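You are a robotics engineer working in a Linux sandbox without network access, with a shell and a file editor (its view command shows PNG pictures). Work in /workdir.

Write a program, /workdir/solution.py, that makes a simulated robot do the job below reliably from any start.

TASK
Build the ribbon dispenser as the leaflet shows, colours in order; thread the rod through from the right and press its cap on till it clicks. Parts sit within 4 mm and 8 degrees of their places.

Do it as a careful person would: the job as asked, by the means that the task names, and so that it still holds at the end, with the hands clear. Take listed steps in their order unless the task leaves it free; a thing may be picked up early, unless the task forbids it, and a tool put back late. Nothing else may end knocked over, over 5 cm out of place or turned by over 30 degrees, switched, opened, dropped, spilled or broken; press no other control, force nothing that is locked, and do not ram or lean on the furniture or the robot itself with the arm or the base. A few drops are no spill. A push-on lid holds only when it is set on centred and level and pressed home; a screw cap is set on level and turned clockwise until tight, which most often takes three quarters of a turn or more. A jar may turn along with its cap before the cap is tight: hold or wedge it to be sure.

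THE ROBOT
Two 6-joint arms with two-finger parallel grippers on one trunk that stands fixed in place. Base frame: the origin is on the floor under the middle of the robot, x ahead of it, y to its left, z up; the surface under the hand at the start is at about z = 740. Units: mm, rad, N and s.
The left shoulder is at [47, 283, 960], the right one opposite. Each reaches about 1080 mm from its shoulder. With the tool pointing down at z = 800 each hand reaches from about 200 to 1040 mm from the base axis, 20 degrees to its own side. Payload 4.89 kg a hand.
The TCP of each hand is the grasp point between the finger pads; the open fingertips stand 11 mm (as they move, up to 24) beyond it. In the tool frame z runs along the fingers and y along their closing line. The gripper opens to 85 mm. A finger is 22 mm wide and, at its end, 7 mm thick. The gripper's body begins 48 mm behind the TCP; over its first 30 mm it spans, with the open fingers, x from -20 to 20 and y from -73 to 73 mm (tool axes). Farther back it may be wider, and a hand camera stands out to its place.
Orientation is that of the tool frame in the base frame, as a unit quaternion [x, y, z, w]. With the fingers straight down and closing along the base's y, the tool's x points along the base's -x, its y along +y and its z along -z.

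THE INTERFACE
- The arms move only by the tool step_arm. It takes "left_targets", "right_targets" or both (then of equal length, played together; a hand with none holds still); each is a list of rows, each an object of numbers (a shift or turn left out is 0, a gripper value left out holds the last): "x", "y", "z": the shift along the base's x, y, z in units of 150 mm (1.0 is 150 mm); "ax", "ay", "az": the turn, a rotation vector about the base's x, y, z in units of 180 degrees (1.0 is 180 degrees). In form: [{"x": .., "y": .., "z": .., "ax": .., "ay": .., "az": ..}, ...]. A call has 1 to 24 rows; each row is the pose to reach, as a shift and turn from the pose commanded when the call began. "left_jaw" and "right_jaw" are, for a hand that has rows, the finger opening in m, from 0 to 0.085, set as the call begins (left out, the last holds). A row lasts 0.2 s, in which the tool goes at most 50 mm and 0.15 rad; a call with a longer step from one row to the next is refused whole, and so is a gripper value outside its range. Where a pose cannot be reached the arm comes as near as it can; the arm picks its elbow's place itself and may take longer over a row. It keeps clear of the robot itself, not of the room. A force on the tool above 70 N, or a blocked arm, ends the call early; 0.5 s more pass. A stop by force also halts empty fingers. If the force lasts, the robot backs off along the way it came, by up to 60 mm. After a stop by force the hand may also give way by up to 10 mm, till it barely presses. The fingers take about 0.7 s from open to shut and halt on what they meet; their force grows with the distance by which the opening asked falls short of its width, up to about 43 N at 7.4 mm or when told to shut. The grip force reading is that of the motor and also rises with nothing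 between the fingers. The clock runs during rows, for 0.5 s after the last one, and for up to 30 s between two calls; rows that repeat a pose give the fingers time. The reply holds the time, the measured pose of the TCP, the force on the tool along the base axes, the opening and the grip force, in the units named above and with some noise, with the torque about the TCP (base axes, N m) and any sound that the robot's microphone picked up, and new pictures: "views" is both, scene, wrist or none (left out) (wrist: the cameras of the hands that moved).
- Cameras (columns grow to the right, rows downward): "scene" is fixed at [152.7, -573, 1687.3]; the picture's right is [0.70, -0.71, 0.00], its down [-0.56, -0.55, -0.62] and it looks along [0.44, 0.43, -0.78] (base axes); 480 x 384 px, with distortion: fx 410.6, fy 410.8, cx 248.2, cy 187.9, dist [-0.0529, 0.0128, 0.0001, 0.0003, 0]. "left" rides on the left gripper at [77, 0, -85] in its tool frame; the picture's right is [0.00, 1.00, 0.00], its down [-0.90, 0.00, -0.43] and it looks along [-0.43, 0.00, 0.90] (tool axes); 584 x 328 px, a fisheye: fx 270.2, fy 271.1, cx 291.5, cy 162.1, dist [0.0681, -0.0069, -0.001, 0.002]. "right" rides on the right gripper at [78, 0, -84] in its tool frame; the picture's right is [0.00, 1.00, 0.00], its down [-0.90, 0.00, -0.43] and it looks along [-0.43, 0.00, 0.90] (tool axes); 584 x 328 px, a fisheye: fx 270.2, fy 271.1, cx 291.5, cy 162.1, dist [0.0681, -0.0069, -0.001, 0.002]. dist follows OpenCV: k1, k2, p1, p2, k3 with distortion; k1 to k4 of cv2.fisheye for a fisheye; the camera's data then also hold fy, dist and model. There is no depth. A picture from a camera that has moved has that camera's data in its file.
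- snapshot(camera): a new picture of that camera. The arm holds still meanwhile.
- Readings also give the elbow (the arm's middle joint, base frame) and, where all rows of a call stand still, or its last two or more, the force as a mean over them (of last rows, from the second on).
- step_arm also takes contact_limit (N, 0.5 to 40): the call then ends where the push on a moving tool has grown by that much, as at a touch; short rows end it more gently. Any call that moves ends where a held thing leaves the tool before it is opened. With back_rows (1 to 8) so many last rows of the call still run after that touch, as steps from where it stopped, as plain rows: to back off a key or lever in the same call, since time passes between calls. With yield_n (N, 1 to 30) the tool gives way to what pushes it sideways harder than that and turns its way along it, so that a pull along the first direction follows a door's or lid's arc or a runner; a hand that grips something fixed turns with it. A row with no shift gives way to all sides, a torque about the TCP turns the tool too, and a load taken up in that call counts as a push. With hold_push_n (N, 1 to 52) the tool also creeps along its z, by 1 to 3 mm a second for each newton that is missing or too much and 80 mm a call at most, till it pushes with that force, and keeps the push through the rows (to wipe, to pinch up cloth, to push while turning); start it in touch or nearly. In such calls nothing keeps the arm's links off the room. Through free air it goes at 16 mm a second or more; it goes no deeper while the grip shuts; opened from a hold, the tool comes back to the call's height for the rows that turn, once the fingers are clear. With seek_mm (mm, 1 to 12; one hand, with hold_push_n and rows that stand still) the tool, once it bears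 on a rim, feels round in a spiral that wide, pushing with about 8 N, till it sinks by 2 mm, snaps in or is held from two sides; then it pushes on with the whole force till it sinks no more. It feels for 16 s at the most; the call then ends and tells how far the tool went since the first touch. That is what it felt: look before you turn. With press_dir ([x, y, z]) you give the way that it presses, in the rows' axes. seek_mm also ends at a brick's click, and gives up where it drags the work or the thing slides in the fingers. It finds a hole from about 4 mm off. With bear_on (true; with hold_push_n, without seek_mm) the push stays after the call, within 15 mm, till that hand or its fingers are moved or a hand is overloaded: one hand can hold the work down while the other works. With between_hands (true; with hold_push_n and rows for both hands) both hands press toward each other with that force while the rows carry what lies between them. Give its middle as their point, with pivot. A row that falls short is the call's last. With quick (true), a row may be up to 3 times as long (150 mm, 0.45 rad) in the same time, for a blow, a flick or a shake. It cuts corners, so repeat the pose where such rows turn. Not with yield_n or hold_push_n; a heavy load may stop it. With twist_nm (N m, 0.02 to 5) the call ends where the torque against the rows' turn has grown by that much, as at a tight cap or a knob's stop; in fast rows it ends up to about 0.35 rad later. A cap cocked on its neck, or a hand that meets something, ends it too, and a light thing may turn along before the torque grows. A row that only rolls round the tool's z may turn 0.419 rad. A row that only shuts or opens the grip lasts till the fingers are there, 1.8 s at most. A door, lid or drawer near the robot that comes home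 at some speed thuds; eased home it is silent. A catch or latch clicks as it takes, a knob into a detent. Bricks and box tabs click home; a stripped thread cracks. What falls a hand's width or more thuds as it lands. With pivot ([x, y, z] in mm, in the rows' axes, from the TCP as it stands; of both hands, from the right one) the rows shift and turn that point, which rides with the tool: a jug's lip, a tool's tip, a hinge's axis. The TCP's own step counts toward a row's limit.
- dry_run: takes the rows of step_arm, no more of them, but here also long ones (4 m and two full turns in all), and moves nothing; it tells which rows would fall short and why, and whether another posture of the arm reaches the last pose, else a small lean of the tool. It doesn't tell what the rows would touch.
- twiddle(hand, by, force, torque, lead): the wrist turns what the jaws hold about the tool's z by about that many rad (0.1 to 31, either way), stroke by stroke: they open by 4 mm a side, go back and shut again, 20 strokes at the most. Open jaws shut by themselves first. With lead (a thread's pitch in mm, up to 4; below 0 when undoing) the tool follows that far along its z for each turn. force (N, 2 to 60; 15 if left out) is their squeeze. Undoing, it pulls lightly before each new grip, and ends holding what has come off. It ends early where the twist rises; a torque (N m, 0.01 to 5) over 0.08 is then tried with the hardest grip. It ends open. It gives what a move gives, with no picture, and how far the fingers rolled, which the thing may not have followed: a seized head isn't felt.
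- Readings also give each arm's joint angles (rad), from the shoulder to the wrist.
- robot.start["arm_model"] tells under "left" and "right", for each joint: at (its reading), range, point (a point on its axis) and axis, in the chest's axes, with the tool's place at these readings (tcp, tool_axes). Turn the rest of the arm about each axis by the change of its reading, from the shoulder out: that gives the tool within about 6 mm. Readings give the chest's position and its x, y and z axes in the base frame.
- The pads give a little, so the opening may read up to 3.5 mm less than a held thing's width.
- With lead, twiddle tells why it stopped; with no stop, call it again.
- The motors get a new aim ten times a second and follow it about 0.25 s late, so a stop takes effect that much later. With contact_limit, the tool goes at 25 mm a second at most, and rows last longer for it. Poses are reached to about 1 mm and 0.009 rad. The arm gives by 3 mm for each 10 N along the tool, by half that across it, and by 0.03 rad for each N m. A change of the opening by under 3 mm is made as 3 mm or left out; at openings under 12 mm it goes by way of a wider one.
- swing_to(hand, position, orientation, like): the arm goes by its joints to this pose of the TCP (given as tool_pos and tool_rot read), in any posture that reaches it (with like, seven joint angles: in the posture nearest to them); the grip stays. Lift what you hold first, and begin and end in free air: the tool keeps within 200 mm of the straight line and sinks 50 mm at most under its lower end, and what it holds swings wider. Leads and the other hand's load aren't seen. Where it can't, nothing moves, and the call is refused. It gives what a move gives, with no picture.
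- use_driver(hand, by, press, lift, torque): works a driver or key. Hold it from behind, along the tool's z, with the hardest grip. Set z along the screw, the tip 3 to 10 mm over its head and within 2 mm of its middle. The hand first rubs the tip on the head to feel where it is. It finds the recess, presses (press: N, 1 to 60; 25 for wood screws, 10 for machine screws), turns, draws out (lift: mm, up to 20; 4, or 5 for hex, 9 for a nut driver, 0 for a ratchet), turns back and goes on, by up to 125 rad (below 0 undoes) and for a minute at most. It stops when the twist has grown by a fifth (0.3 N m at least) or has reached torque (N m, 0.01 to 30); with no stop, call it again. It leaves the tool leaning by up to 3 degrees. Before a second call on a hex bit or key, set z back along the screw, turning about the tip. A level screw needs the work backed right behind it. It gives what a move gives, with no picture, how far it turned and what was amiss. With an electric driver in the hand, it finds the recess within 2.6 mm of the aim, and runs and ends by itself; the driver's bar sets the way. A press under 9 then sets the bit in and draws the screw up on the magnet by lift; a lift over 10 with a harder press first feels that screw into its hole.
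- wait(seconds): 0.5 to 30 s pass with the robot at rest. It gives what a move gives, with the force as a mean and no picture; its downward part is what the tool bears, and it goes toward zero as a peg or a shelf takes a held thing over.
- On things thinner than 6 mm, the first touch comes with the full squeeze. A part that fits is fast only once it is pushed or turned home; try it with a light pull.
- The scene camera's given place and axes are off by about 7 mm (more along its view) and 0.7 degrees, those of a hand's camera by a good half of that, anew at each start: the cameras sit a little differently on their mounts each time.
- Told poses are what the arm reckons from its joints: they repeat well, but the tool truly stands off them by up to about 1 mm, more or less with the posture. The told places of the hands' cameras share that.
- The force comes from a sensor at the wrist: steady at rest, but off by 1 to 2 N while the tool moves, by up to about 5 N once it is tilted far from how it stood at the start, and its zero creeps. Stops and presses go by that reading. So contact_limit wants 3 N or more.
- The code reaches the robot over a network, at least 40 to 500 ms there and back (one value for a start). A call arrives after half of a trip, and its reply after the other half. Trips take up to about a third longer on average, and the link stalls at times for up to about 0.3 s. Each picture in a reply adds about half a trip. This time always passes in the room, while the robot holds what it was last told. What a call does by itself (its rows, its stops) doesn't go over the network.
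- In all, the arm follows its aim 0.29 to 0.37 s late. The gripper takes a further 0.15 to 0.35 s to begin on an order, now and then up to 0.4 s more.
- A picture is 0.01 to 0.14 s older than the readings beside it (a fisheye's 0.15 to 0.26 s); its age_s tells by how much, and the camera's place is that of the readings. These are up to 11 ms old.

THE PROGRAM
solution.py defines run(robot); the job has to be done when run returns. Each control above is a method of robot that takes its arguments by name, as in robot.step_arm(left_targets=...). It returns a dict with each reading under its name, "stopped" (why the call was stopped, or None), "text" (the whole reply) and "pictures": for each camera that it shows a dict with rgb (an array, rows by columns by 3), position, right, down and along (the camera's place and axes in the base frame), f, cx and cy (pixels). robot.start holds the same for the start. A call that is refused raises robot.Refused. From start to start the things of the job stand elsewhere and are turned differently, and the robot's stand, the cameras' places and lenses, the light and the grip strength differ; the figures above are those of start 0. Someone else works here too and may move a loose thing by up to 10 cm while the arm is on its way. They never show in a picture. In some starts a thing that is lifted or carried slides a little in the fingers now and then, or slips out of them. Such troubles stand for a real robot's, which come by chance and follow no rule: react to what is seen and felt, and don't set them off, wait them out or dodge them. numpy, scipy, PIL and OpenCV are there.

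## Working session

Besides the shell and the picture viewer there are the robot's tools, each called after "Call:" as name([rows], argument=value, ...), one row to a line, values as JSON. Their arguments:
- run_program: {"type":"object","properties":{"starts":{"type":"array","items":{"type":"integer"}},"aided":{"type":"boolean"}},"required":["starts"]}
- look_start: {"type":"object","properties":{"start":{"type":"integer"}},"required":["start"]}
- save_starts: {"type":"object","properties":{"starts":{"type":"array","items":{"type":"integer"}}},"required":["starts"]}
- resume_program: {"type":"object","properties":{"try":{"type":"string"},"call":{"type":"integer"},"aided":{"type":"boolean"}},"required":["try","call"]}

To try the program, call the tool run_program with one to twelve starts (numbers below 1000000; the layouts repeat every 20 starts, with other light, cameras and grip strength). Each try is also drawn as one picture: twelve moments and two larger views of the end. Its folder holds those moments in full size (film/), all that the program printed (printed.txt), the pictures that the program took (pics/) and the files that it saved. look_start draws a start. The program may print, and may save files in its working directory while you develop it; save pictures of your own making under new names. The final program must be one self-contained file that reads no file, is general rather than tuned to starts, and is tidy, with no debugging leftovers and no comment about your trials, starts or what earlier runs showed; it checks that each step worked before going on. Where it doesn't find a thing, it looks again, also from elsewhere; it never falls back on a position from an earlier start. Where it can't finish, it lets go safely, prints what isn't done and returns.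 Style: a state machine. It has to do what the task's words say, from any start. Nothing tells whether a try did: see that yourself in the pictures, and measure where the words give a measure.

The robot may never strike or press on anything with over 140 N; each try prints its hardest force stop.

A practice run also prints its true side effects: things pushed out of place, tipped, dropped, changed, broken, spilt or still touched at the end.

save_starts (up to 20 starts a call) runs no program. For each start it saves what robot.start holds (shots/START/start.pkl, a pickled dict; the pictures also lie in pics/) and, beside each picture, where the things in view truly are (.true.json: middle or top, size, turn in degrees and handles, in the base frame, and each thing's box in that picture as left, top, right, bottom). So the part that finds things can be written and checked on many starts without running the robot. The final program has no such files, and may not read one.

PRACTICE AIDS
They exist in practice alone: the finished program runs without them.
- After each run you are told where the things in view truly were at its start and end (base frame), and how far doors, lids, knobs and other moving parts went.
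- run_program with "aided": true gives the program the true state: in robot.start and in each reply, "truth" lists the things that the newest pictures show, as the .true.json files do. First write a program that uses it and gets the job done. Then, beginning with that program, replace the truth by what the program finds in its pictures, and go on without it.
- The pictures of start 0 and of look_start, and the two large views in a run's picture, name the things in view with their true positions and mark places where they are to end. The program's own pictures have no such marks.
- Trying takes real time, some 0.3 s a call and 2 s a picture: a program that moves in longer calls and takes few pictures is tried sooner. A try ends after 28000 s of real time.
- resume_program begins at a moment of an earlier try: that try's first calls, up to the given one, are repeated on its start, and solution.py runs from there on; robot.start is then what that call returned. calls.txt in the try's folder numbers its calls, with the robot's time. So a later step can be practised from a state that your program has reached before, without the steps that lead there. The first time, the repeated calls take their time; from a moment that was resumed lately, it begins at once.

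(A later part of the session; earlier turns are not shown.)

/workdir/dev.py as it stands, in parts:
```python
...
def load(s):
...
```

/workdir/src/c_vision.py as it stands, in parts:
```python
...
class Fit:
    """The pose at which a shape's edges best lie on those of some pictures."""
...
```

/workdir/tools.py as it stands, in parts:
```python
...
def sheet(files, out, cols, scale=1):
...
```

```bash
cd /workdir && cat src/h_job.py dbg.py replay.py tools.py dev.py build.py
```

```text
# ====================================================================== the job

GOOD_FIT = 0.45
WORK_AREA = (350, 1050, -680, 600)


class Job(Bench):

    # ---- survey

    def overview(self):
        views = []
        for yaw, ys in ((-80, (430, -150)), (80, (150, -430))):
            order = zip((self.left, self.right), ys) if yaw < 0 else zip((self.right, self.left), ys[::-1])
            for hand, y in order:
                rotation = turn(Z, yaw) @ lean(-12)
                self.travel(hand, shift(*([660, y, 1200] - carry(rotation, CAMERA_IN_TOOL[:3, 3]))) @ rotation, 85)
            views += [self.left.look(), self.right.look()]
        return views

    def calibrate(self, hand, board, far_views):
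        """Finds how the camera truly sits, from a board's edges and the fingertips."""
        views = [self.look_at(hand, carry(board.pose, [0, 0, BOARD_TOP]) + offset, yaw, tilt, distance)
                 for offset, distance, yaw, tilt in (([-20, 60, 0], 260, -60, -12), ([-70, 0, 0], 240, 0, 15),
                                                     ([-20, -60, 0], 260, 60, -12))]
        used = views + [view for view in far_views if view.camera is hand.camera]
        fit = Fit(used, BOARD, board.pose, spread((8, 8, 0), (0, 0, 2))).search()
        fit.refine((10, 8, 5, 3, 2), hand.camera).refine((4, 3, 2, 2), hand.camera, fingers=True)
        if fit.score < GOOD_FIT:
            raise Setback(f"the {board.name} does not fit the pictures")
        board.put(fit.pose)
        for view in used:
            view.free = view.free_pixels()
        return views

    def survey(self):
        self.things = []
        views = self.overview()
        where = find(views, LEAFLET_STENCIL, (700, 1150, -400, 350), range(-120, -59, 3))[1]
        self.leaflet = self.add(Thing("leaflet", LEAFLET, on_table(where)))
        boards = [Thing(name, BOARD, on_table(find(views, BOARD_STENCIL, area, range(-120, -59, 3), self.shapes())[1]))
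                  for name, area in (("divider board", (460, 920, 50, 540)), ("ribbon board", (460, 920, -560, -100)))]
        self.boards = boards
        self.park(self.right)
        near = self.calibrate(self.left, boards[0], views)
        self.park(self.left)
        near += self.calibrate(self.right, boards[1], views)
        self.park(self.right)
        self.list_parts(*boards)
        for part in self.plates + [self.rod]:
            self.add(part)
        for part in self.rolls + [self.base, self.guide, self.cap]:
            guesses = part.guesses(views + near, WORK_AREA, self.shapes())
            if not guesses:
                raise Setback(f"the {part.name} is not in sight")
            self.add(part).put(guesses[0][0])
        self.things += boards
        self.add(Thing("cradles", CRADLES, boards[1].pose))
        self.front = front_edge(views, self.shapes())
        for part in self.plates + [self.rod]:
            own = [view for view in near if view.camera is part.hand.camera]
            part.put(self.fit(part, own, *part.guesses(own, None, None)[0]).pose)

    def list_parts(self, dividers, ribbons):
        def plate(name, shape, stand, x):
            return Plate(name, shape, dividers.pose @ shift(*stand, BOARD_TOP - SLOT_DEPTH), self.left,
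                         shift(x, SLOT_Y, BASE_TOP - SLOT_DEPTH))

        self.base = Base("base", BASE, EYE, self.left)
        self.plates = [plate("end plate", END_PLATE, stand, x) for stand, x in zip(END_PLATE_STANDS, (END_X, -END_X))]
        self.plates += [plate("divider", DIVIDER, stand, x) for stand, x in zip(DIVIDER_STANDS, DIVIDER_XS)]
        self.rolls = [Roll(colour, EYE, self.right) for colour in ROLL_XS]
        self.rod = Rod("rod", ROD, ribbons.pose @ shift(ROD_STAND[0] + 85, ROD_STAND[1], 28), self.right,
                       shift(END_X + 4, SLOT_Y, AXIS_HEIGHT))
        self.cap = Cap("cap", CAP, EYE, self.left,
                       shift(-END_X - 14, SLOT_Y, AXIS_HEIGHT) @ pose(rotation=np.array([-Z, -Y, -X]).T))
        self.guide = Guide("guide", GUIDE, EYE, self.left, shift(0, PEG_Y, BASE_TOP))

    # ---- seeing where a part is

    def fit(self, part, views, guess, freedom):
        hand = self.left if views[0].camera is self.left.camera else self.right
        return Fit(views, part.shape, guess, freedom, self.blockers(hand, part)).search().solve()

    def locate(self, part, hand):
        """Looks at a part from two sides and updates its pose. Returns the pictures."""
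        views = [self.look_at(hand, part.middle, yaw, -8) for yaw in (-45, 45)]
        covers = self.shapes([part] + self.boards)
        fits = [self.fit(part, views, *guess) for guess in part.guesses(views, around(part.middle, 130), covers)]
        best = max(fits, key=lambda fit: fit.score, default=None)
        if best is None or best.score < GOOD_FIT:
            raise Setback(f"the {part.name} is not where it was")
        part.put(best.pose, part.parent)
        return views

    def check_hold(self, part, view):
        """Measures how a part sits in the fingers."""
        if abs(part.hand.gap + 2 - part.width) > (1.9 if part.width < 5 else 4.5):
            raise Setback(f"the {part.name} is not in the fingers")
        fit = Fit([view], part.shape, view.tool @ part.place, part.slip_freedom()).solve()
        if fit.score > GOOD_FIT:
            part.place = inverse(view.tool) @ fit.pose
        return fit

    def track_base(self, views):
        fit = self.fit(self.base, views, self.base.pose, self.base.near)
        if fit.score < 0.35:
            raise Setback("the base is not where it was")
        self.base.put(fit.pose)

    # ---- taking a part

    def approach(self, part, tool):
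        """The pose from which the open fingers sink round a part."""
        closing = tool[:3, 1]
        return shift(*(part.hover * unit(Z - closing * closing[2]))) @ tool

    def choose_grasp(self, part, goal):
        """The grasp with the most room that is within reach, both where the part is and where it is to go."""
        hand, options = part.hand, []
        for symmetry, grasp, cost in part.grasps():
            tool = part.pose @ symmetry @ grasp
            final = goal @ (symmetry if part is self.base else EYE) @ grasp
            above = self.approach(part, tool)
            ease = min(hand.posture(where)[0] for where in (tool, above, final))
            if ease < 0 or angle_between(tool[:3, 2], -Z) > 72:
                continue
            low = min(self.room(hand, tool, gap, [part], 3) for gap in (part.width, part.opening))
            rooms = [self.room(hand, way, part.opening, [part], 15) for way in straight(tool, above, 14)]
            raised = self.room(hand, shift(z=12) @ tool, part.opening, [part], 15)
            if low > 0 and min(rooms) > 2:
                merit = min(rooms + [raised]) + 2 * low + 0.05 * min(ease, 120) - cost - 0.02 * abs(hand.roll(tool))
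                options.append((merit, len(options), symmetry, grasp))
        if not options:
            raise Setback(f"no way to take the {part.name}")
        return max(options)[2:]

    def take(self, part, goal, views):
        hand = part.hand
        symmetry, grasp = self.choose_grasp(part, goal)
        part.put(part.pose @ symmetry)
        self.travel(hand, self.approach(part, part.pose @ grasp), part.opening)
        view = hand.look()
        fit = self.fit(part, views + [view], part.pose, part.near)
        if Fit([view], part.shape, fit.pose, part.near / 3, fit.blockers).refine().score < GOOD_FIT:
            raise Setback(f"the {part.name} has moved")
        part.put(fit.pose)
        tool = part.pose @ grasp
        hand.slide(self.approach(part, tool))
        if hand.feel(tool, 6, 4) > 4:
            hand.slide(self.approach(part, tool))
            raise Setback(f"the fingers met something at the {part.name}")
        hand.grip(0)
        part.parent, part.place, hand.load = hand, inverse(grasp), part

    def let_go(self, part, parent, opening):
        hand = part.hand
        part.attach(parent)
        hand.load = None
        hand.grip(opening)

    # ---- the base

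    def choose_site(self):
        """Where the base is to stand: facing the robot, on the table, with room round it."""
        base, best = self.base, (-np.inf, None)
        others = self.shapes([base])
        middle = (self.boards[0].middle + self.boards[1].middle) / 2
        sites = [base.pose] if abs(wrap(yaw_of(base.pose) + 90)) < 22 else []
        sites += [flat(middle[0] + dx, middle[1] + dy, TABLE_Z, yaw)
                  for dx in range(-160, 121, 20) for dy in range(-60, 61, 20) for yaw in (-105, -90, -75)]
        for site in sites:
            corners = carry(site, BASE.solids[0].corners)
            room = min(40, (corners[:, 0] - np.polyval(self.front, corners[:, 1])).min())
            for shape, where in others:
                more = {BOARD: 20, CRADLES: 20, LEAFLET: -70}.get(shape, 0)
                room = min(room, room_between(BASE, site, shape, where, room - more) + more)
            merit = room - 0.05 * apart(site, base.pose)[0] - 0.3 * abs(yaw_of(site) + 90) \
                - 0.05 * abs(site[0, 3] - 640) + 25 * (site is sites[0] and len(sites) % 3 == 1)
            if room > 8 and merit > best[0]:
                best = (merit, site)
        if best[1] is None:
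            raise Setback("no room for the base")
        return best[1]

    def set_base(self):
        base, hand = self.base, self.base.hand
        views = self.locate(base, hand)
        site = self.choose_site()
        if apart(site, base.pose)[0] < 1 and apart(site, base.pose)[1] < 1:
            return
        self.take(base, site, views)
        start, goal = hand.aim, site @ inverse(base.place)
        for height in (6, 22, 40, 60, 85):
            poses = hand.sweep(shift(z=height) @ start, shift(z=height) @ goal, 20)
            if all(self.room(hand, way, limit=6) > 4.5 for way in poses):
                break
        hand.rise(height, 5)
        hand.go([way for a, b in zip([hand.aim] + poses, poses) for way in straight(a, b, 12, 4.5)])
        hand.feel(shift(z=-3) @ goal, 9, 2.5)
        self.let_go(base, None, base.opening)
        hand.rise(40)
        base.put(site)
        self.locate(base, hand)

    # ---- putting parts in

    def seat_tool(self, part):
        return self.base.pose @ part.seat @ inverse(part.place)

    def lower_in(self, part):
        hand = part.hand
        self.travel(hand, shift(z=part.rise + 12) @ self.seat_tool(part))
        for attempt in range(4):
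            view = hand.look()
            self.check_hold(part, view)
            self.track_base([view])
            goal = self.seat_tool(part)
            hand.slide(shift(z=part.rise - 3) @ goal)
            short = hand.feel(shift(z=-3) @ goal, 7, 1.5 if part.rise < 30 else 2.5) - 3
            print("lowered", part.name, round(short, 1), hand.force)
            if short < 4:
                return
            hand.slide(shift(z=part.rise + 12) @ goal)
        raise Setback(f"the {part.name} does not go in")

    def mount(self, part):
        hand = part.hand
        self.park(self.other(hand))
        views = [] if part in self.plates else self.locate(part, hand)
        self.take(part, self.base.pose @ part.seat, views)
        hand.rise(25, 6)
        self.check_hold(part, hand.look())
        if part in self.rolls:
            hand.rise(40)
        self.lower_in(part)
        self.let_go(part, self.base, part.width + 12)
        part.place = part.seat
        hand.rise(60)
        view = hand.look()
        self.track_base([view])
        fit = self.fit(part, [view], part.pose, part.near)
        print("check", part.name, round(fit.score, 2), untwist(inverse(part.pose) @ fit.pose).round(2))

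    def thread(self):
        part, hand = self.rod, self.rod.hand
        self.park(self.left)
        self.track_base([self.look_at(hand, self.base.middle, yaw, -8) for yaw in (-45, 45)])
        self.take(part, self.base.pose @ part.seat, self.locate(part, hand))
        hand.rise(50, 6)
        self.check_hold(part, hand.look())
        axis = self.base.pose[:3, 0]
        self.travel(hand, shift(*(axis * (ROD_SHAFT + 14))) @ self.seat_tool(part))
        view = hand.look()
        self.check_hold(part, view)
        self.track_base([view])
        axis = self.base.pose[:3, 0]
        goal = self.seat_tool(part)
        hand.slide(shift(*(axis * (ROD_SHAFT + 4))) @ goal)
        for out in range(170, -1, -17):
            short = hand.feel(shift(*(axis * out)) @ goal, 8, 2)
            print("rod", out, round(short, 1), hand.force, hand.reply[hand.side + "_wrist_torque"], hand.reply["stopped"])
            if short > 3:
                break
        hand.look()

    def press_cap(self):
        part, hand = self.cap, self.cap.hand
        self.take(part, self.base.pose @ part.seat, self.locate(part, hand))
        hand.rise(50, 6)
        self.check_hold(part, hand.look())
        axis = self.base.pose[:3, 0]
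        self.travel(hand, shift(*(axis * -30)) @ self.seat_tool(part))
        view = hand.look()
        self.check_hold(part, view)
        self.track_base([view])
        axis = self.base.pose[:3, 0]
        goal = self.seat_tool(part)
        hand.slide(shift(*(axis * -18)) @ goal)
        for limit in (5, 15, 30):
            short = hand.feel(shift(*(axis * 8)) @ goal, limit, 1) - 8
            print("cap", round(short, 1), hand.reply["text"])
        hand.look()
        self.let_go(part, self.base, 40)
        hand.rise(60)
        self.let_go(self.rod, self.base, 40)
        self.right.rise(60)


def run(robot):
    job = Job(robot)
    job.survey()
    job.set_base()
    for part in job.plates + job.rolls:
        job.mount(part)
    job.thread()
    job.press_cap()
    job.mount(job.guide)
    job.park(job.left)


# ---------------- development wrapper (not part of the final program)
import pickle as _pickle, time as _time, traceback as _tb
_NAMES = {id(BASE): 'dispenser base', id(END_PLATE): 'end plate', id(DIVIDER): 'plywood divider', id(ROLL): 'taped ribbon roll',
          id(ROD): 'headed rod', id(CAP): 'rod cap', id(GUIDE): 'ribbon guide'}
class _Rec:
    def __init__(s, r):
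        s.r = r; s.start = r.start; s.Refused = r.Refused; s.log = []; s.n = 0; s.truth = []; s.keep('start', {}, r.start)
    def keep(s, name, kw, d):
        e = dict(d); e['pictures'] = {k: dict(p, rgb=None) for k, p in (d.get('pictures') or {}).items()}
        s.log.append((name, kw, e))
        if d.get('pictures'): s.truth = d.get('truth') or []
        snd = [l for l in d.get('text', '').split('\n') if 'sound' in l.lower() or 'heard' in l.lower() or 'microphone' in l.lower()]
        if d.get('stopped') and 'as much as was asked' not in d['stopped'] or snd: print('   #%d' % s.n, str(d.get('stopped'))[:150], snd)
    def __getattr__(s, name):
        def call(**kw):
            s.n += 1
            try: d = getattr(s.r, name)(**kw)
            except s.Refused as e:
                s.log.append((name, kw, {'refused': str(e)})); raise
            s.keep(name, kw, d); return d
        return call
_REC = [None]; FITS = []
_solve = Fit.solve
def _logged(self):
    g = self.pose; _solve(self); rec = _REC[0]; name = _NAMES.get(id(self.shape))
    if name:
        m = carry(self.pose, self.shape.middle); ts = [t for t in rec.truth if t['name'] == name]; s = ''
        if ts:
            t = min(ts, key=lambda t: np.linalg.norm(m - t['centre']))
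            s = 'err %s tilt %s' % (np.round(m - t['centre'], 1).tolist(), t['tilt'])
            if name in ('dispenser base', 'ribbon guide', 'end plate', 'plywood divider'): s += ' dyaw %.1f' % ((yaw_of(self.pose) - t['yaw'] + 90) % 180 - 90)
        d = untwist(inverse(g) @ self.pose)
        print('     f%d #%d %s v%d sc %.2f n%d d%s r%s %s' % (len(FITS), rec.n, name.split()[-1], len(self.views), self.score, self.count, d[:3].round(1).tolist(), np.degrees(d[3:]).round(1).tolist(), s))
    FITS.append(self if getattr(rec.r, 'offline', False) else None)
    return self
Fit.solve = _logged
_run = run
def run(robot):
    rec = _REC[0] = _Rec(robot); t0 = _time.time(); c0 = _time.process_time()
    try: _run(rec)
    except Exception: print(_tb.format_exc()[-900:])
    print('END calls', rec.n, 'real %.0f cpu %.0f' % (_time.time() - t0, _time.process_time() - c0), 'clock', [e['clock'] for _, _, e in rec.log if 'clock' in e][-1])
    if not getattr(robot, 'offline', False): _pickle.dump(rec.log, open('log.pkl', 'wb'))
"""replay(run) -> namespace of the run's own solution.py after an offline replay (FITS holds all fits)."""
import pickle,cv2,numpy as np,io,contextlib,glob,sys
from tools import sheet
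def rundir(r): return glob.glob(f'/workdir/runs/{r}*')[0]
def readlog(r):
    log=pickle.load(open(rundir(r)+'/log.pkl','rb'))
    files={c:sorted(glob.glob(rundir(r)+f'/pics/*_{c}.png'),key=lambda f:int(f.split('/')[-1].split('_')[0])) for c in ('left','right','scene')}
    for _,_,e in log:
        for c,p in e.get('pictures',{}).items(): p['rgb']=np.ascontiguousarray(cv2.imread(files[c].pop(0))[...,::-1])
    return log
class Fake:
    offline=True
    class Refused(Exception): pass
    def __init__(s,log,upto): s.log=log; s.start=log[0][2]; s.i=0; s.upto=upto
    def __getattr__(s,name):
        def call(**kw):
            s.i+=1
            if s.i>=min(len(s.log),s.upto+1): raise EOFError
            n,k,e=s.log[s.i]
            if n!=name or ('views' in k)!=('views' in kw): raise EOFError('diverged')
            if 'refused' in e: raise s.Refused(e['refused'])
            return e
        return call
def replay(r,upto=10**9,quiet=True,current=False):
    ns={'__name__':'sol'}; exec(compile(open('/workdir/solution.py' if current else rundir(r)+'/solution.py').read(),'sol','exec'),ns)
    init=ns['Job'].__init__
    def keep(self,*a): ns['job']=self; init(self,*a)
    ns['Job'].__init__=keep
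    ns['log']=readlog(r)
    with contextlib.redirect_stdout(io.StringIO() if quiet else sys.stdout): ns['run'](Fake(ns['log'],upto))
    return ns
def show(ns,ids,sc=3,crop=(400,330),cols=3,out='/workdir/v/a.png'):
    import dev; ims=[]
    for i in ids:
        f=ns['FITS'][i]
        for v in f.views[-2:]:
            im=dev.draw(v,[(f.shape,f.pose)],sc,crop,f.blockers).copy(); cv2.putText(im,'f%d %.2f'%(i,f.score),(3,14),0,.5,(0,0,255),1); ims.append(im)
    sheet(ims,out,cols)
def pics(r,calls,sc=1,cols=2,box=None,out='/workdir/v/a.png'):
    log=readlog(r); ims=[]
    for c in calls:
        for p in log[c][2]['pictures'].values():
            im=p['rgb'] if box is None else p['rgb'][box[1]:box[3],box[0]:box[2]]
            im=cv2.resize(im,None,fx=sc,fy=sc,interpolation=cv2.INTER_CUBIC); cv2.putText(im,'#%d'%c,(3,14),0,.5,(0,0,255),1); ims.append(im)
    sheet(ims,out,cols)
import numpy as np, cv2, json, pickle
from PIL import Image
def sheet(files, out, cols, scale=1):
    ims=[np.array(Image.open(f).convert('RGB')) if isinstance(f,str) else f for f in files]
    ims=[cv2.resize(i,None,fx=scale,fy=scale,interpolation=cv2.INTER_CUBIC if scale>=1 else cv2.INTER_AREA) for i in ims]
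    h=max(i.shape[0] for i in ims); w=max(i.shape[1] for i in ims)
    rows=(len(ims)+cols-1)//cols
    S=np.zeros((rows*h,cols*w,3),np.uint8)
    for k,i in enumerate(ims):
        S[k//cols*h:k//cols*h+i.shape[0],k%cols*w:k%cols*w+i.shape[1]]=i
    Image.fromarray(S).save(out)
def truth(s):
    out={}
    for c in ['scene','left','right']:
        for t in json.load(open(f'shots/{s}/pics/000_{c}.true.json'))['things']:
            out[(t['name'],tuple(t['centre']))]=t
    return list(out.values())
def P(run,name):
    d=pickle.load(open(f'runs/{run}/{name}.pkl','rb')); return list(d['pictures'].values())[0]
def scatter(S,ix,xl,yl,W=800,H=700):
    im=np.full((H,W,3),255,np.uint8)
    cols=[(0,0,0),(230,120,0),(0,0,255),(0,200,200),(150,150,150),(0,160,0),(255,0,0),(200,200,0),(160,0,200),(110,60,0),(255,100,200),(100,200,100),(0,80,120),(255,160,120)]
    def f(x,y): return int((x-xl[0])/(xl[1]-xl[0])*W),int(H-(y-yl[0])/(yl[1]-yl[0])*H)
    for x in np.arange(-3,3,.2):
        cv2.line(im,f(x,-9),f(x,9),(225,225,225)); cv2.line(im,f(-9,x),f(9,x),(225,225,225))
        cv2.putText(im,'%.1f'%x,(f(x,0)[0],H-4),0,.35,(0,0,0)); cv2.putText(im,'%.1f'%x,(2,f(0,x)[1]),0,.35,(0,0,0))
    for i,(k,x) in enumerate(S.items()):
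        for p in x: cv2.circle(im,f(*ix(p)),2,cols[i%14],-1)
        cv2.putText(im,k,(W-130,15+i*15),0,.45,cols[i%14])
    return im
import glob,pickle,numpy as np,cv2,time
from tools import sheet,truth
for _f in sorted(glob.glob('/workdir/src/*.py')): exec(compile(open(_f).read(),_f,'exec'))
SUR={0:'005_start0',**{s:f'006_start{s}' for s in (2,4,9,10,12,13,15,18)}}
def load(s):
    cams={h:Camera() for h in ('left','right')}; V={'left':{},'right':{}}; T={}
    for n in ('s0','s1','c0','c1','c2'):
        d=pickle.load(open(f'/workdir/runs/{SUR[s]}/{n}.pkl','rb'))
        for h in cams:
            V[h][n]=View(d[h]['pictures'][h],cams[h],85)
            for t in d[h]['truth']: T[(t['name'],tuple(t['centre']))]=t
    for t in truth(s): T[(t['name'],tuple(t['centre']))]=t
    out={}
    for t in T.values(): out.setdefault(t['name'],[]).append(t)
    return cams,V,out
def draw(v,items,sc=2,crop=None,blockers=(),free=False):
    im=v.rgb.copy()
    if free: im[v.free<.5]=im[v.free<.5]*.6+[0,0,100]
    im=cv2.resize(im.clip(0,255).astype(np.uint8),None,fx=sc,fy=sc,interpolation=cv2.INTER_CUBIC); U=[]
    for k,(sh,T) in enumerate(items):
        e=Edges(v,sh,T,list(blockers)+[it for j,it in enumerate(items) if j!=k],2)
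        if not e.count: continue
        o,r=e.nearest(2)
        for u,oo,rr in zip(e.pixels,o,r):
            c=tuple(int(a) for a in np.round((u+.5)*sc-.5)); col=(0,255,255) if rr>.4 and abs(oo)<.8 else (255,0,255)
            cv2.rectangle(im,c,(c[0]+(sc>2),c[1]+(sc>2)),col,-1)
        if k==0: U=e.pixels
    if crop is not None and len(U):
        m=((U.min(0)+U.max(0))/2*sc).astype(int); w,h=crop
        x0=int(np.clip(m[0]-w//2,0,im.shape[1]-w)); y0=int(np.clip(m[1]-h//2,0,im.shape[0]-h)); im=im[y0:y0+h,x0:x0+w]
    return im
import glob,sys
s=''.join(open(f).read() for f in sorted(glob.glob('/workdir/src/*.py')))
if 'final' not in sys.argv: s+=open('/workdir/dbg.py').read()
compile(s,'solution.py','exec'); open('/workdir/solution.py','w').write(s); print(s.count('\n'),'lines')
```

```bash
cd /workdir && ls runs runs/007_start8 runs/007_start8/pics && tail -40 runs/007_start8/printed.txt && tail -25 runs/007_start8/calls.txt | cut -c1-220
```

```text
runs:
002_start8
003_start8
004_start8
005_start0
006_start10
006_start12
006_start13
006_start15
006_start18
006_start2
006_start4
006_start9
007_start8

runs/007_start8:
calls.txt
film
film.png
pics
printed.txt
solution.py

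runs/007_start8/pics:
000_left.json
000_left.png
000_right.json
000_right.png
000_scene.json
000_scene.png
004_left.json
004_left.png
005_right.json
005_right.png
012_left.json
012_left.png
013_right.json
013_right.png
017_left.json
017_left.png
020_left.json
020_left.png
023_left.json
023_left.png
027_right.json
027_right.png
030_right.json
030_right.png
032_right.json
032_right.png
037_left.json
037_left.png
039_left.json
039_left.png
042_left.json
042_left.png
049_left.json
049_left.png
052_left.json
052_left.png
057_left.json
057_left.png
062_left.json
062_left.png
067_left.json
067_left.png
     f2 #25 divider v3 sc 0.65 n249 d[0.1, 0.5, 0.2] r[0.7, -0.1, 0.2] err [-1.2, -0.7, 0.1] tilt 0 dyaw -0.4
     f3 #25 divider v3 sc 0.67 n229 d[0.0, -0.2, 0.2] r[-0.6, 0.2, 0.2] err [-1.1, -0.0, 0.1] tilt 0 dyaw 0.2
     f4 #25 divider v3 sc 0.67 n228 d[-0.2, -0.1, -0.2] r[0.3, 0.1, 0.4] err [-0.8, -0.1, 0.0] tilt 0 dyaw -0.3
     f5 #25 divider v3 sc 0.66 n202 d[0.3, 0.3, 0.4] r[0.6, -0.3, -0.3] err [-0.9, -0.5, -0.2] tilt 0 dyaw -0.5
     f6 #25 rod v3 sc 0.51 n619 d[0.2, -0.2, -0.1] r[0.0, 0.3, -0.1] err [-0.8, -0.1, -0.5] tilt 90
     f7 #29 base v2 sc 0.74 n831 d[0.2, 0.5, 0.0] r[0.0, 0.0, -0.1] err [-0.8, -0.1, 0.0] tilt 0 dyaw 0.1
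     f8 #29 base v2 sc 0.52 n870 d[-0.1, -0.9, 0.0] r[0.0, 0.0, 0.1] err [-0.8, -0.0, 0.0] tilt 0 dyaw 0.0
     f9 #31 plate v1 sc 0.76 n85 d[-1.0, 2.9, 0.1] r[0.4, 1.0, 0.4] err [-0.9, -0.2, -1.1] tilt 0 dyaw 0.1
     f10 #36 plate v1 sc 0.94 n47 d[0.4, 0.9, -0.1] r[0.2, -0.6, -0.1] err [-0.4, -0.1, -1.6] tilt 0 dyaw 0.2
     f11 #38 plate v1 sc 0.77 n47 d[0.5, -0.2, 0.7] r[0.8, -0.5, 0.2] err [-0.9, -0.0, -0.4] tilt 0 dyaw 0.2
     f12 #38 base v1 sc 0.62 n376 d[-0.0, -0.1, 0.0] r[0.0, 0.0, 0.1] err [0.5, 0.1, 0.0] tilt 0 dyaw 0.5
   #40 stopped in row 6 (left hand): the force on the tool changed by as much as was asked; the commanded pose now lies on the row's line, as far along as th []
lowered end plate 10.0 [-0.1 -0.3  1.4]
     f13 #42 plate v1 sc 0.86 n47 d[0.4, -8.4, 4.2] r[-6.8, -0.1, 0.4] err [-6.1, -1.1, 3.3] tilt 1 dyaw 0.1
     f14 #42 base v1 sc 0.68 n370 d[0.0, 0.0, 0.0] r[0.0, 0.0, 0.1] err [0.2, -0.3, 0.0] tilt 0 dyaw 0.4
   #44 stopped in row 6 (left hand): the force on the tool changed by as much as was asked; the commanded pose now lies on the row's line, as far along as th []
lowered end plate 10.9 [-0.8 -0.1  1.5]
     f15 #46 plate v1 sc 0.82 n45 d[0.4, -4.5, 1.6] r[-3.8, -0.4, 0.2] err [-8.3, -0.4, 4.2] tilt 6 dyaw 0.5
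     f16 #46 base v1 sc 0.67 n400 d[-0.1, 0.1, 0.0] r[0.0, 0.0, 0.1] err [-0.7, 0.3, 0.0] tilt 0 dyaw 0.1
   #48 stopped in row 6 (left hand): the force on the tool changed by as much as was asked; the commanded pose now lies on the row's line, as far along as th []
lowered end plate 11.1 [-3.2 -1.6  1.3]
     f17 #50 plate v1 sc 0.73 n47 d[0.4, 0.3, 0.4] r[1.2, -0.4, 0.0] err [-9.1, -0.9, 3.7] tilt 10 dyaw 0.1
     f18 #50 base v1 sc 0.68 n441 d[0.0, -0.1, 0.0] r[0.0, 0.0, -0.1] err [-0.7, 0.1, 0.0] tilt 0 dyaw 0.0
   #52 stopped in row 5 (left hand): the force on the tool changed by as much as was asked; the commanded pose now lies on the row's line, as far along as th []
lowered end plate 16.9 [-0.7 -0.1  1.1]
Traceback (most recent call last):
  File "solution.py", line 1455, in run
    try: _run(rec)
         ~~~~^^^^^
  File "solution.py", line 1409, in run
    job.mount(part)
    ~~~~~~~~~^^^^^^
  File "solution.py", line 1350, in mount
    self.lower_in(part)
    ~~~~~~~~~~~~~^^^^^^
  File "solution.py", line 1339, in lower_in
    raise Setback(f"the {part.name} does not go in")
<run_path>.Setback: the end plate does not go in

END calls 53 real 134 cpu 23 clock 136.3
29 89.9 s step_arm
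30 94.7 s step_arm
31 96.1 s step_arm
32 97.5 s step_arm
33 101.3 s step_arm
34 104.1 s step_arm
35 106.0 s step_arm
36 107.4 s step_arm
37 111.7 s step_arm
38 113.1 s step_arm
39 114.7 s step_arm
40 116.7 s step_arm
41 117.9 s step_arm
42 119.3 s step_arm
43 120.8 s step_arm
44 122.8 s step_arm
45 124.0 s step_arm
46 125.4 s step_arm
47 127.2 s step_arm
48 129.2 s step_arm
49 130.3 s step_arm
50 131.7 s step_arm
51 133.4 s step_arm
52 135.2 s step_arm
53 136.3 s step_arm
```

View /workdir/start0/pics/000_scene.png

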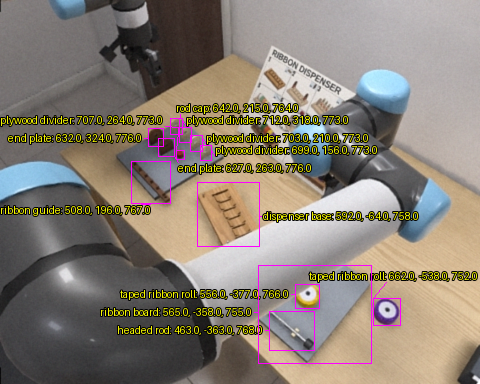

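```bash
cd /workdir && python -c "
from tools import *
import cv2
ims=[]
for n in ('042','049','052','057','062','067'):
    im=cv2.imread(f'runs/007_start8/pics/{n}_left.png')[...,::-1]
    im=im[120:328,200:385]
    ims.append(cv2.resize(im,None,fx=2.5,fy=2.5,interpolation=cv2.INTER_CUBIC))
sheet(ims,'v/a.png',3)
print('ok')
"
```

```text
ok
```

View /workdir/v/a.png

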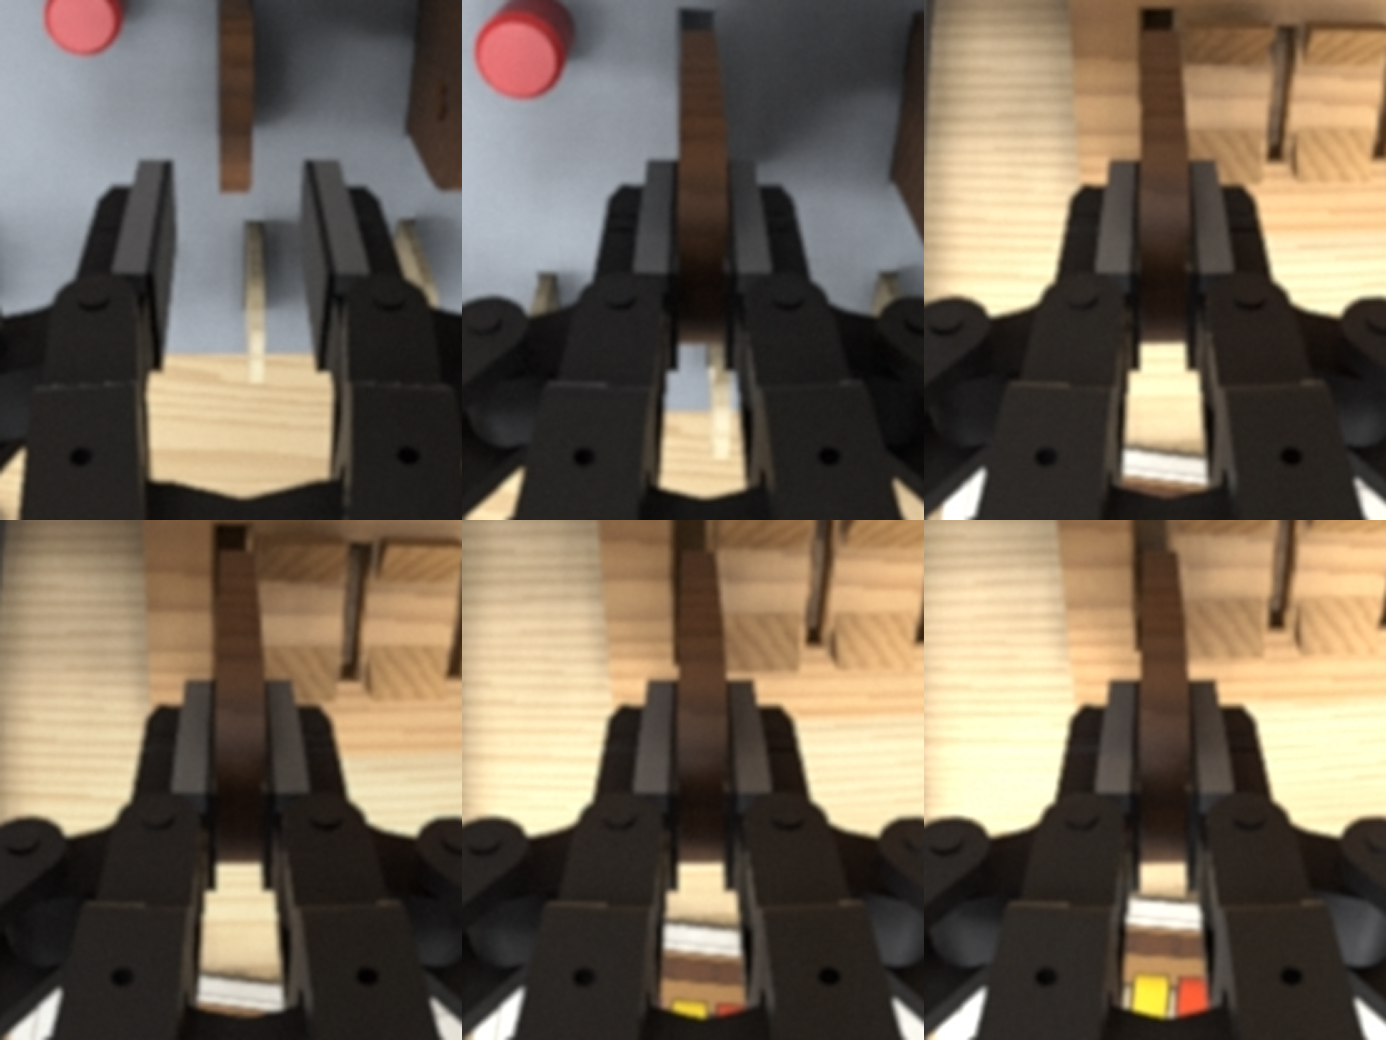

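```bash
cd /workdir && head -5 runs/007_start8/printed.txt; python -c "
import pickle
d=pickle.load(open('shots/8/start.pkl','rb')); print(d['text'][:1500]); print(d.keys())"
```

```text
     f0 #25 plate v3 sc 0.70 n309 d[-0.2, 0.1, 0.3] r[0.0, 0.2, 0.2] err [-0.7, -0.2, -1.1] tilt 0 dyaw 0.3
     f1 #25 plate v3 sc 0.67 n354 d[-0.4, -0.5, 0.2] r[-0.9, 0.4, -0.8] err [-0.9, 0.2, -1.2] tilt 0 dyaw -0.1
     f2 #25 divider v3 sc 0.65 n249 d[0.1, 0.5, 0.2] r[0.7, -0.1, 0.2] err [-1.2, -0.7, 0.1] tilt 0 dyaw -0.4
     f3 #25 divider v3 sc 0.67 n229 d[0.0, -0.2, 0.2] r[-0.6, 0.2, 0.2] err [-1.1, -0.0, 0.1] tilt 0 dyaw 0.2
     f4 #25 divider v3 sc 0.67 n228 d[-0.2, -0.1, -0.2] r[0.3, 0.1, 0.4] err [-0.8, -0.1, 0.0] tilt 0 dyaw -0.3
clock: 0.0
left_tool_pos: [674.8, 390.9, 1008.1]
left_tool_rot: [0.0, 1.0, 0.0, 0.0]
left_contact_force: [0.0, 0.0, 0.0]
left_wrist_torque: [0.0, 0.0, 0.0]
left_finger_gap: 85.3
left_finger_force: 0.1
left_joint angles: [-0.171, 0.302, 0.0, 1.567, 1.869, 1.571, -0.173]
left_elbow: [185.9, 435.0, 1366.0]
right_tool_pos: [651.4, -173.6, 989.7]
right_tool_rot: [0.0, 1.0, 0.0, 0.0]
right_contact_force: [0.0, 0.0, 0.0]
right_wrist_torque: [0.0, 0.0, 0.0]
right_finger_gap: 85.3
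right_finger_force: 0.1
right_joint angles: [0.183, 0.372, 0.0, 1.522, 1.894, 1.571, 0.183]
right_elbow: [211.0, -385.1, 1356.0]
chest position: [-0.0, 0.1, 959.9]
chest axes: [[1.0, 0.0004, 0.0], [-0.0004, 1.0, 0.0], [0.0, 0.0, 1.0]]
dict_keys(['stopped', 'text', 'clock', 'left_tool_pos', 'left_tool_rot', 'left_contact_force', 'left_wrist_torque', 'left_finger_gap', 'left_finger_force', 'left_joint angles', 'left_elbow', 'right_tool_pos', 'right_tool_rot', 'right_contact_force', 'right_wrist_torque', 'right_finger_gap', 'right_finger_force', 'right_joint angles', 'right_elbow', 'chest position', 'chest axes', 'pictures', 'arm_model'])
```

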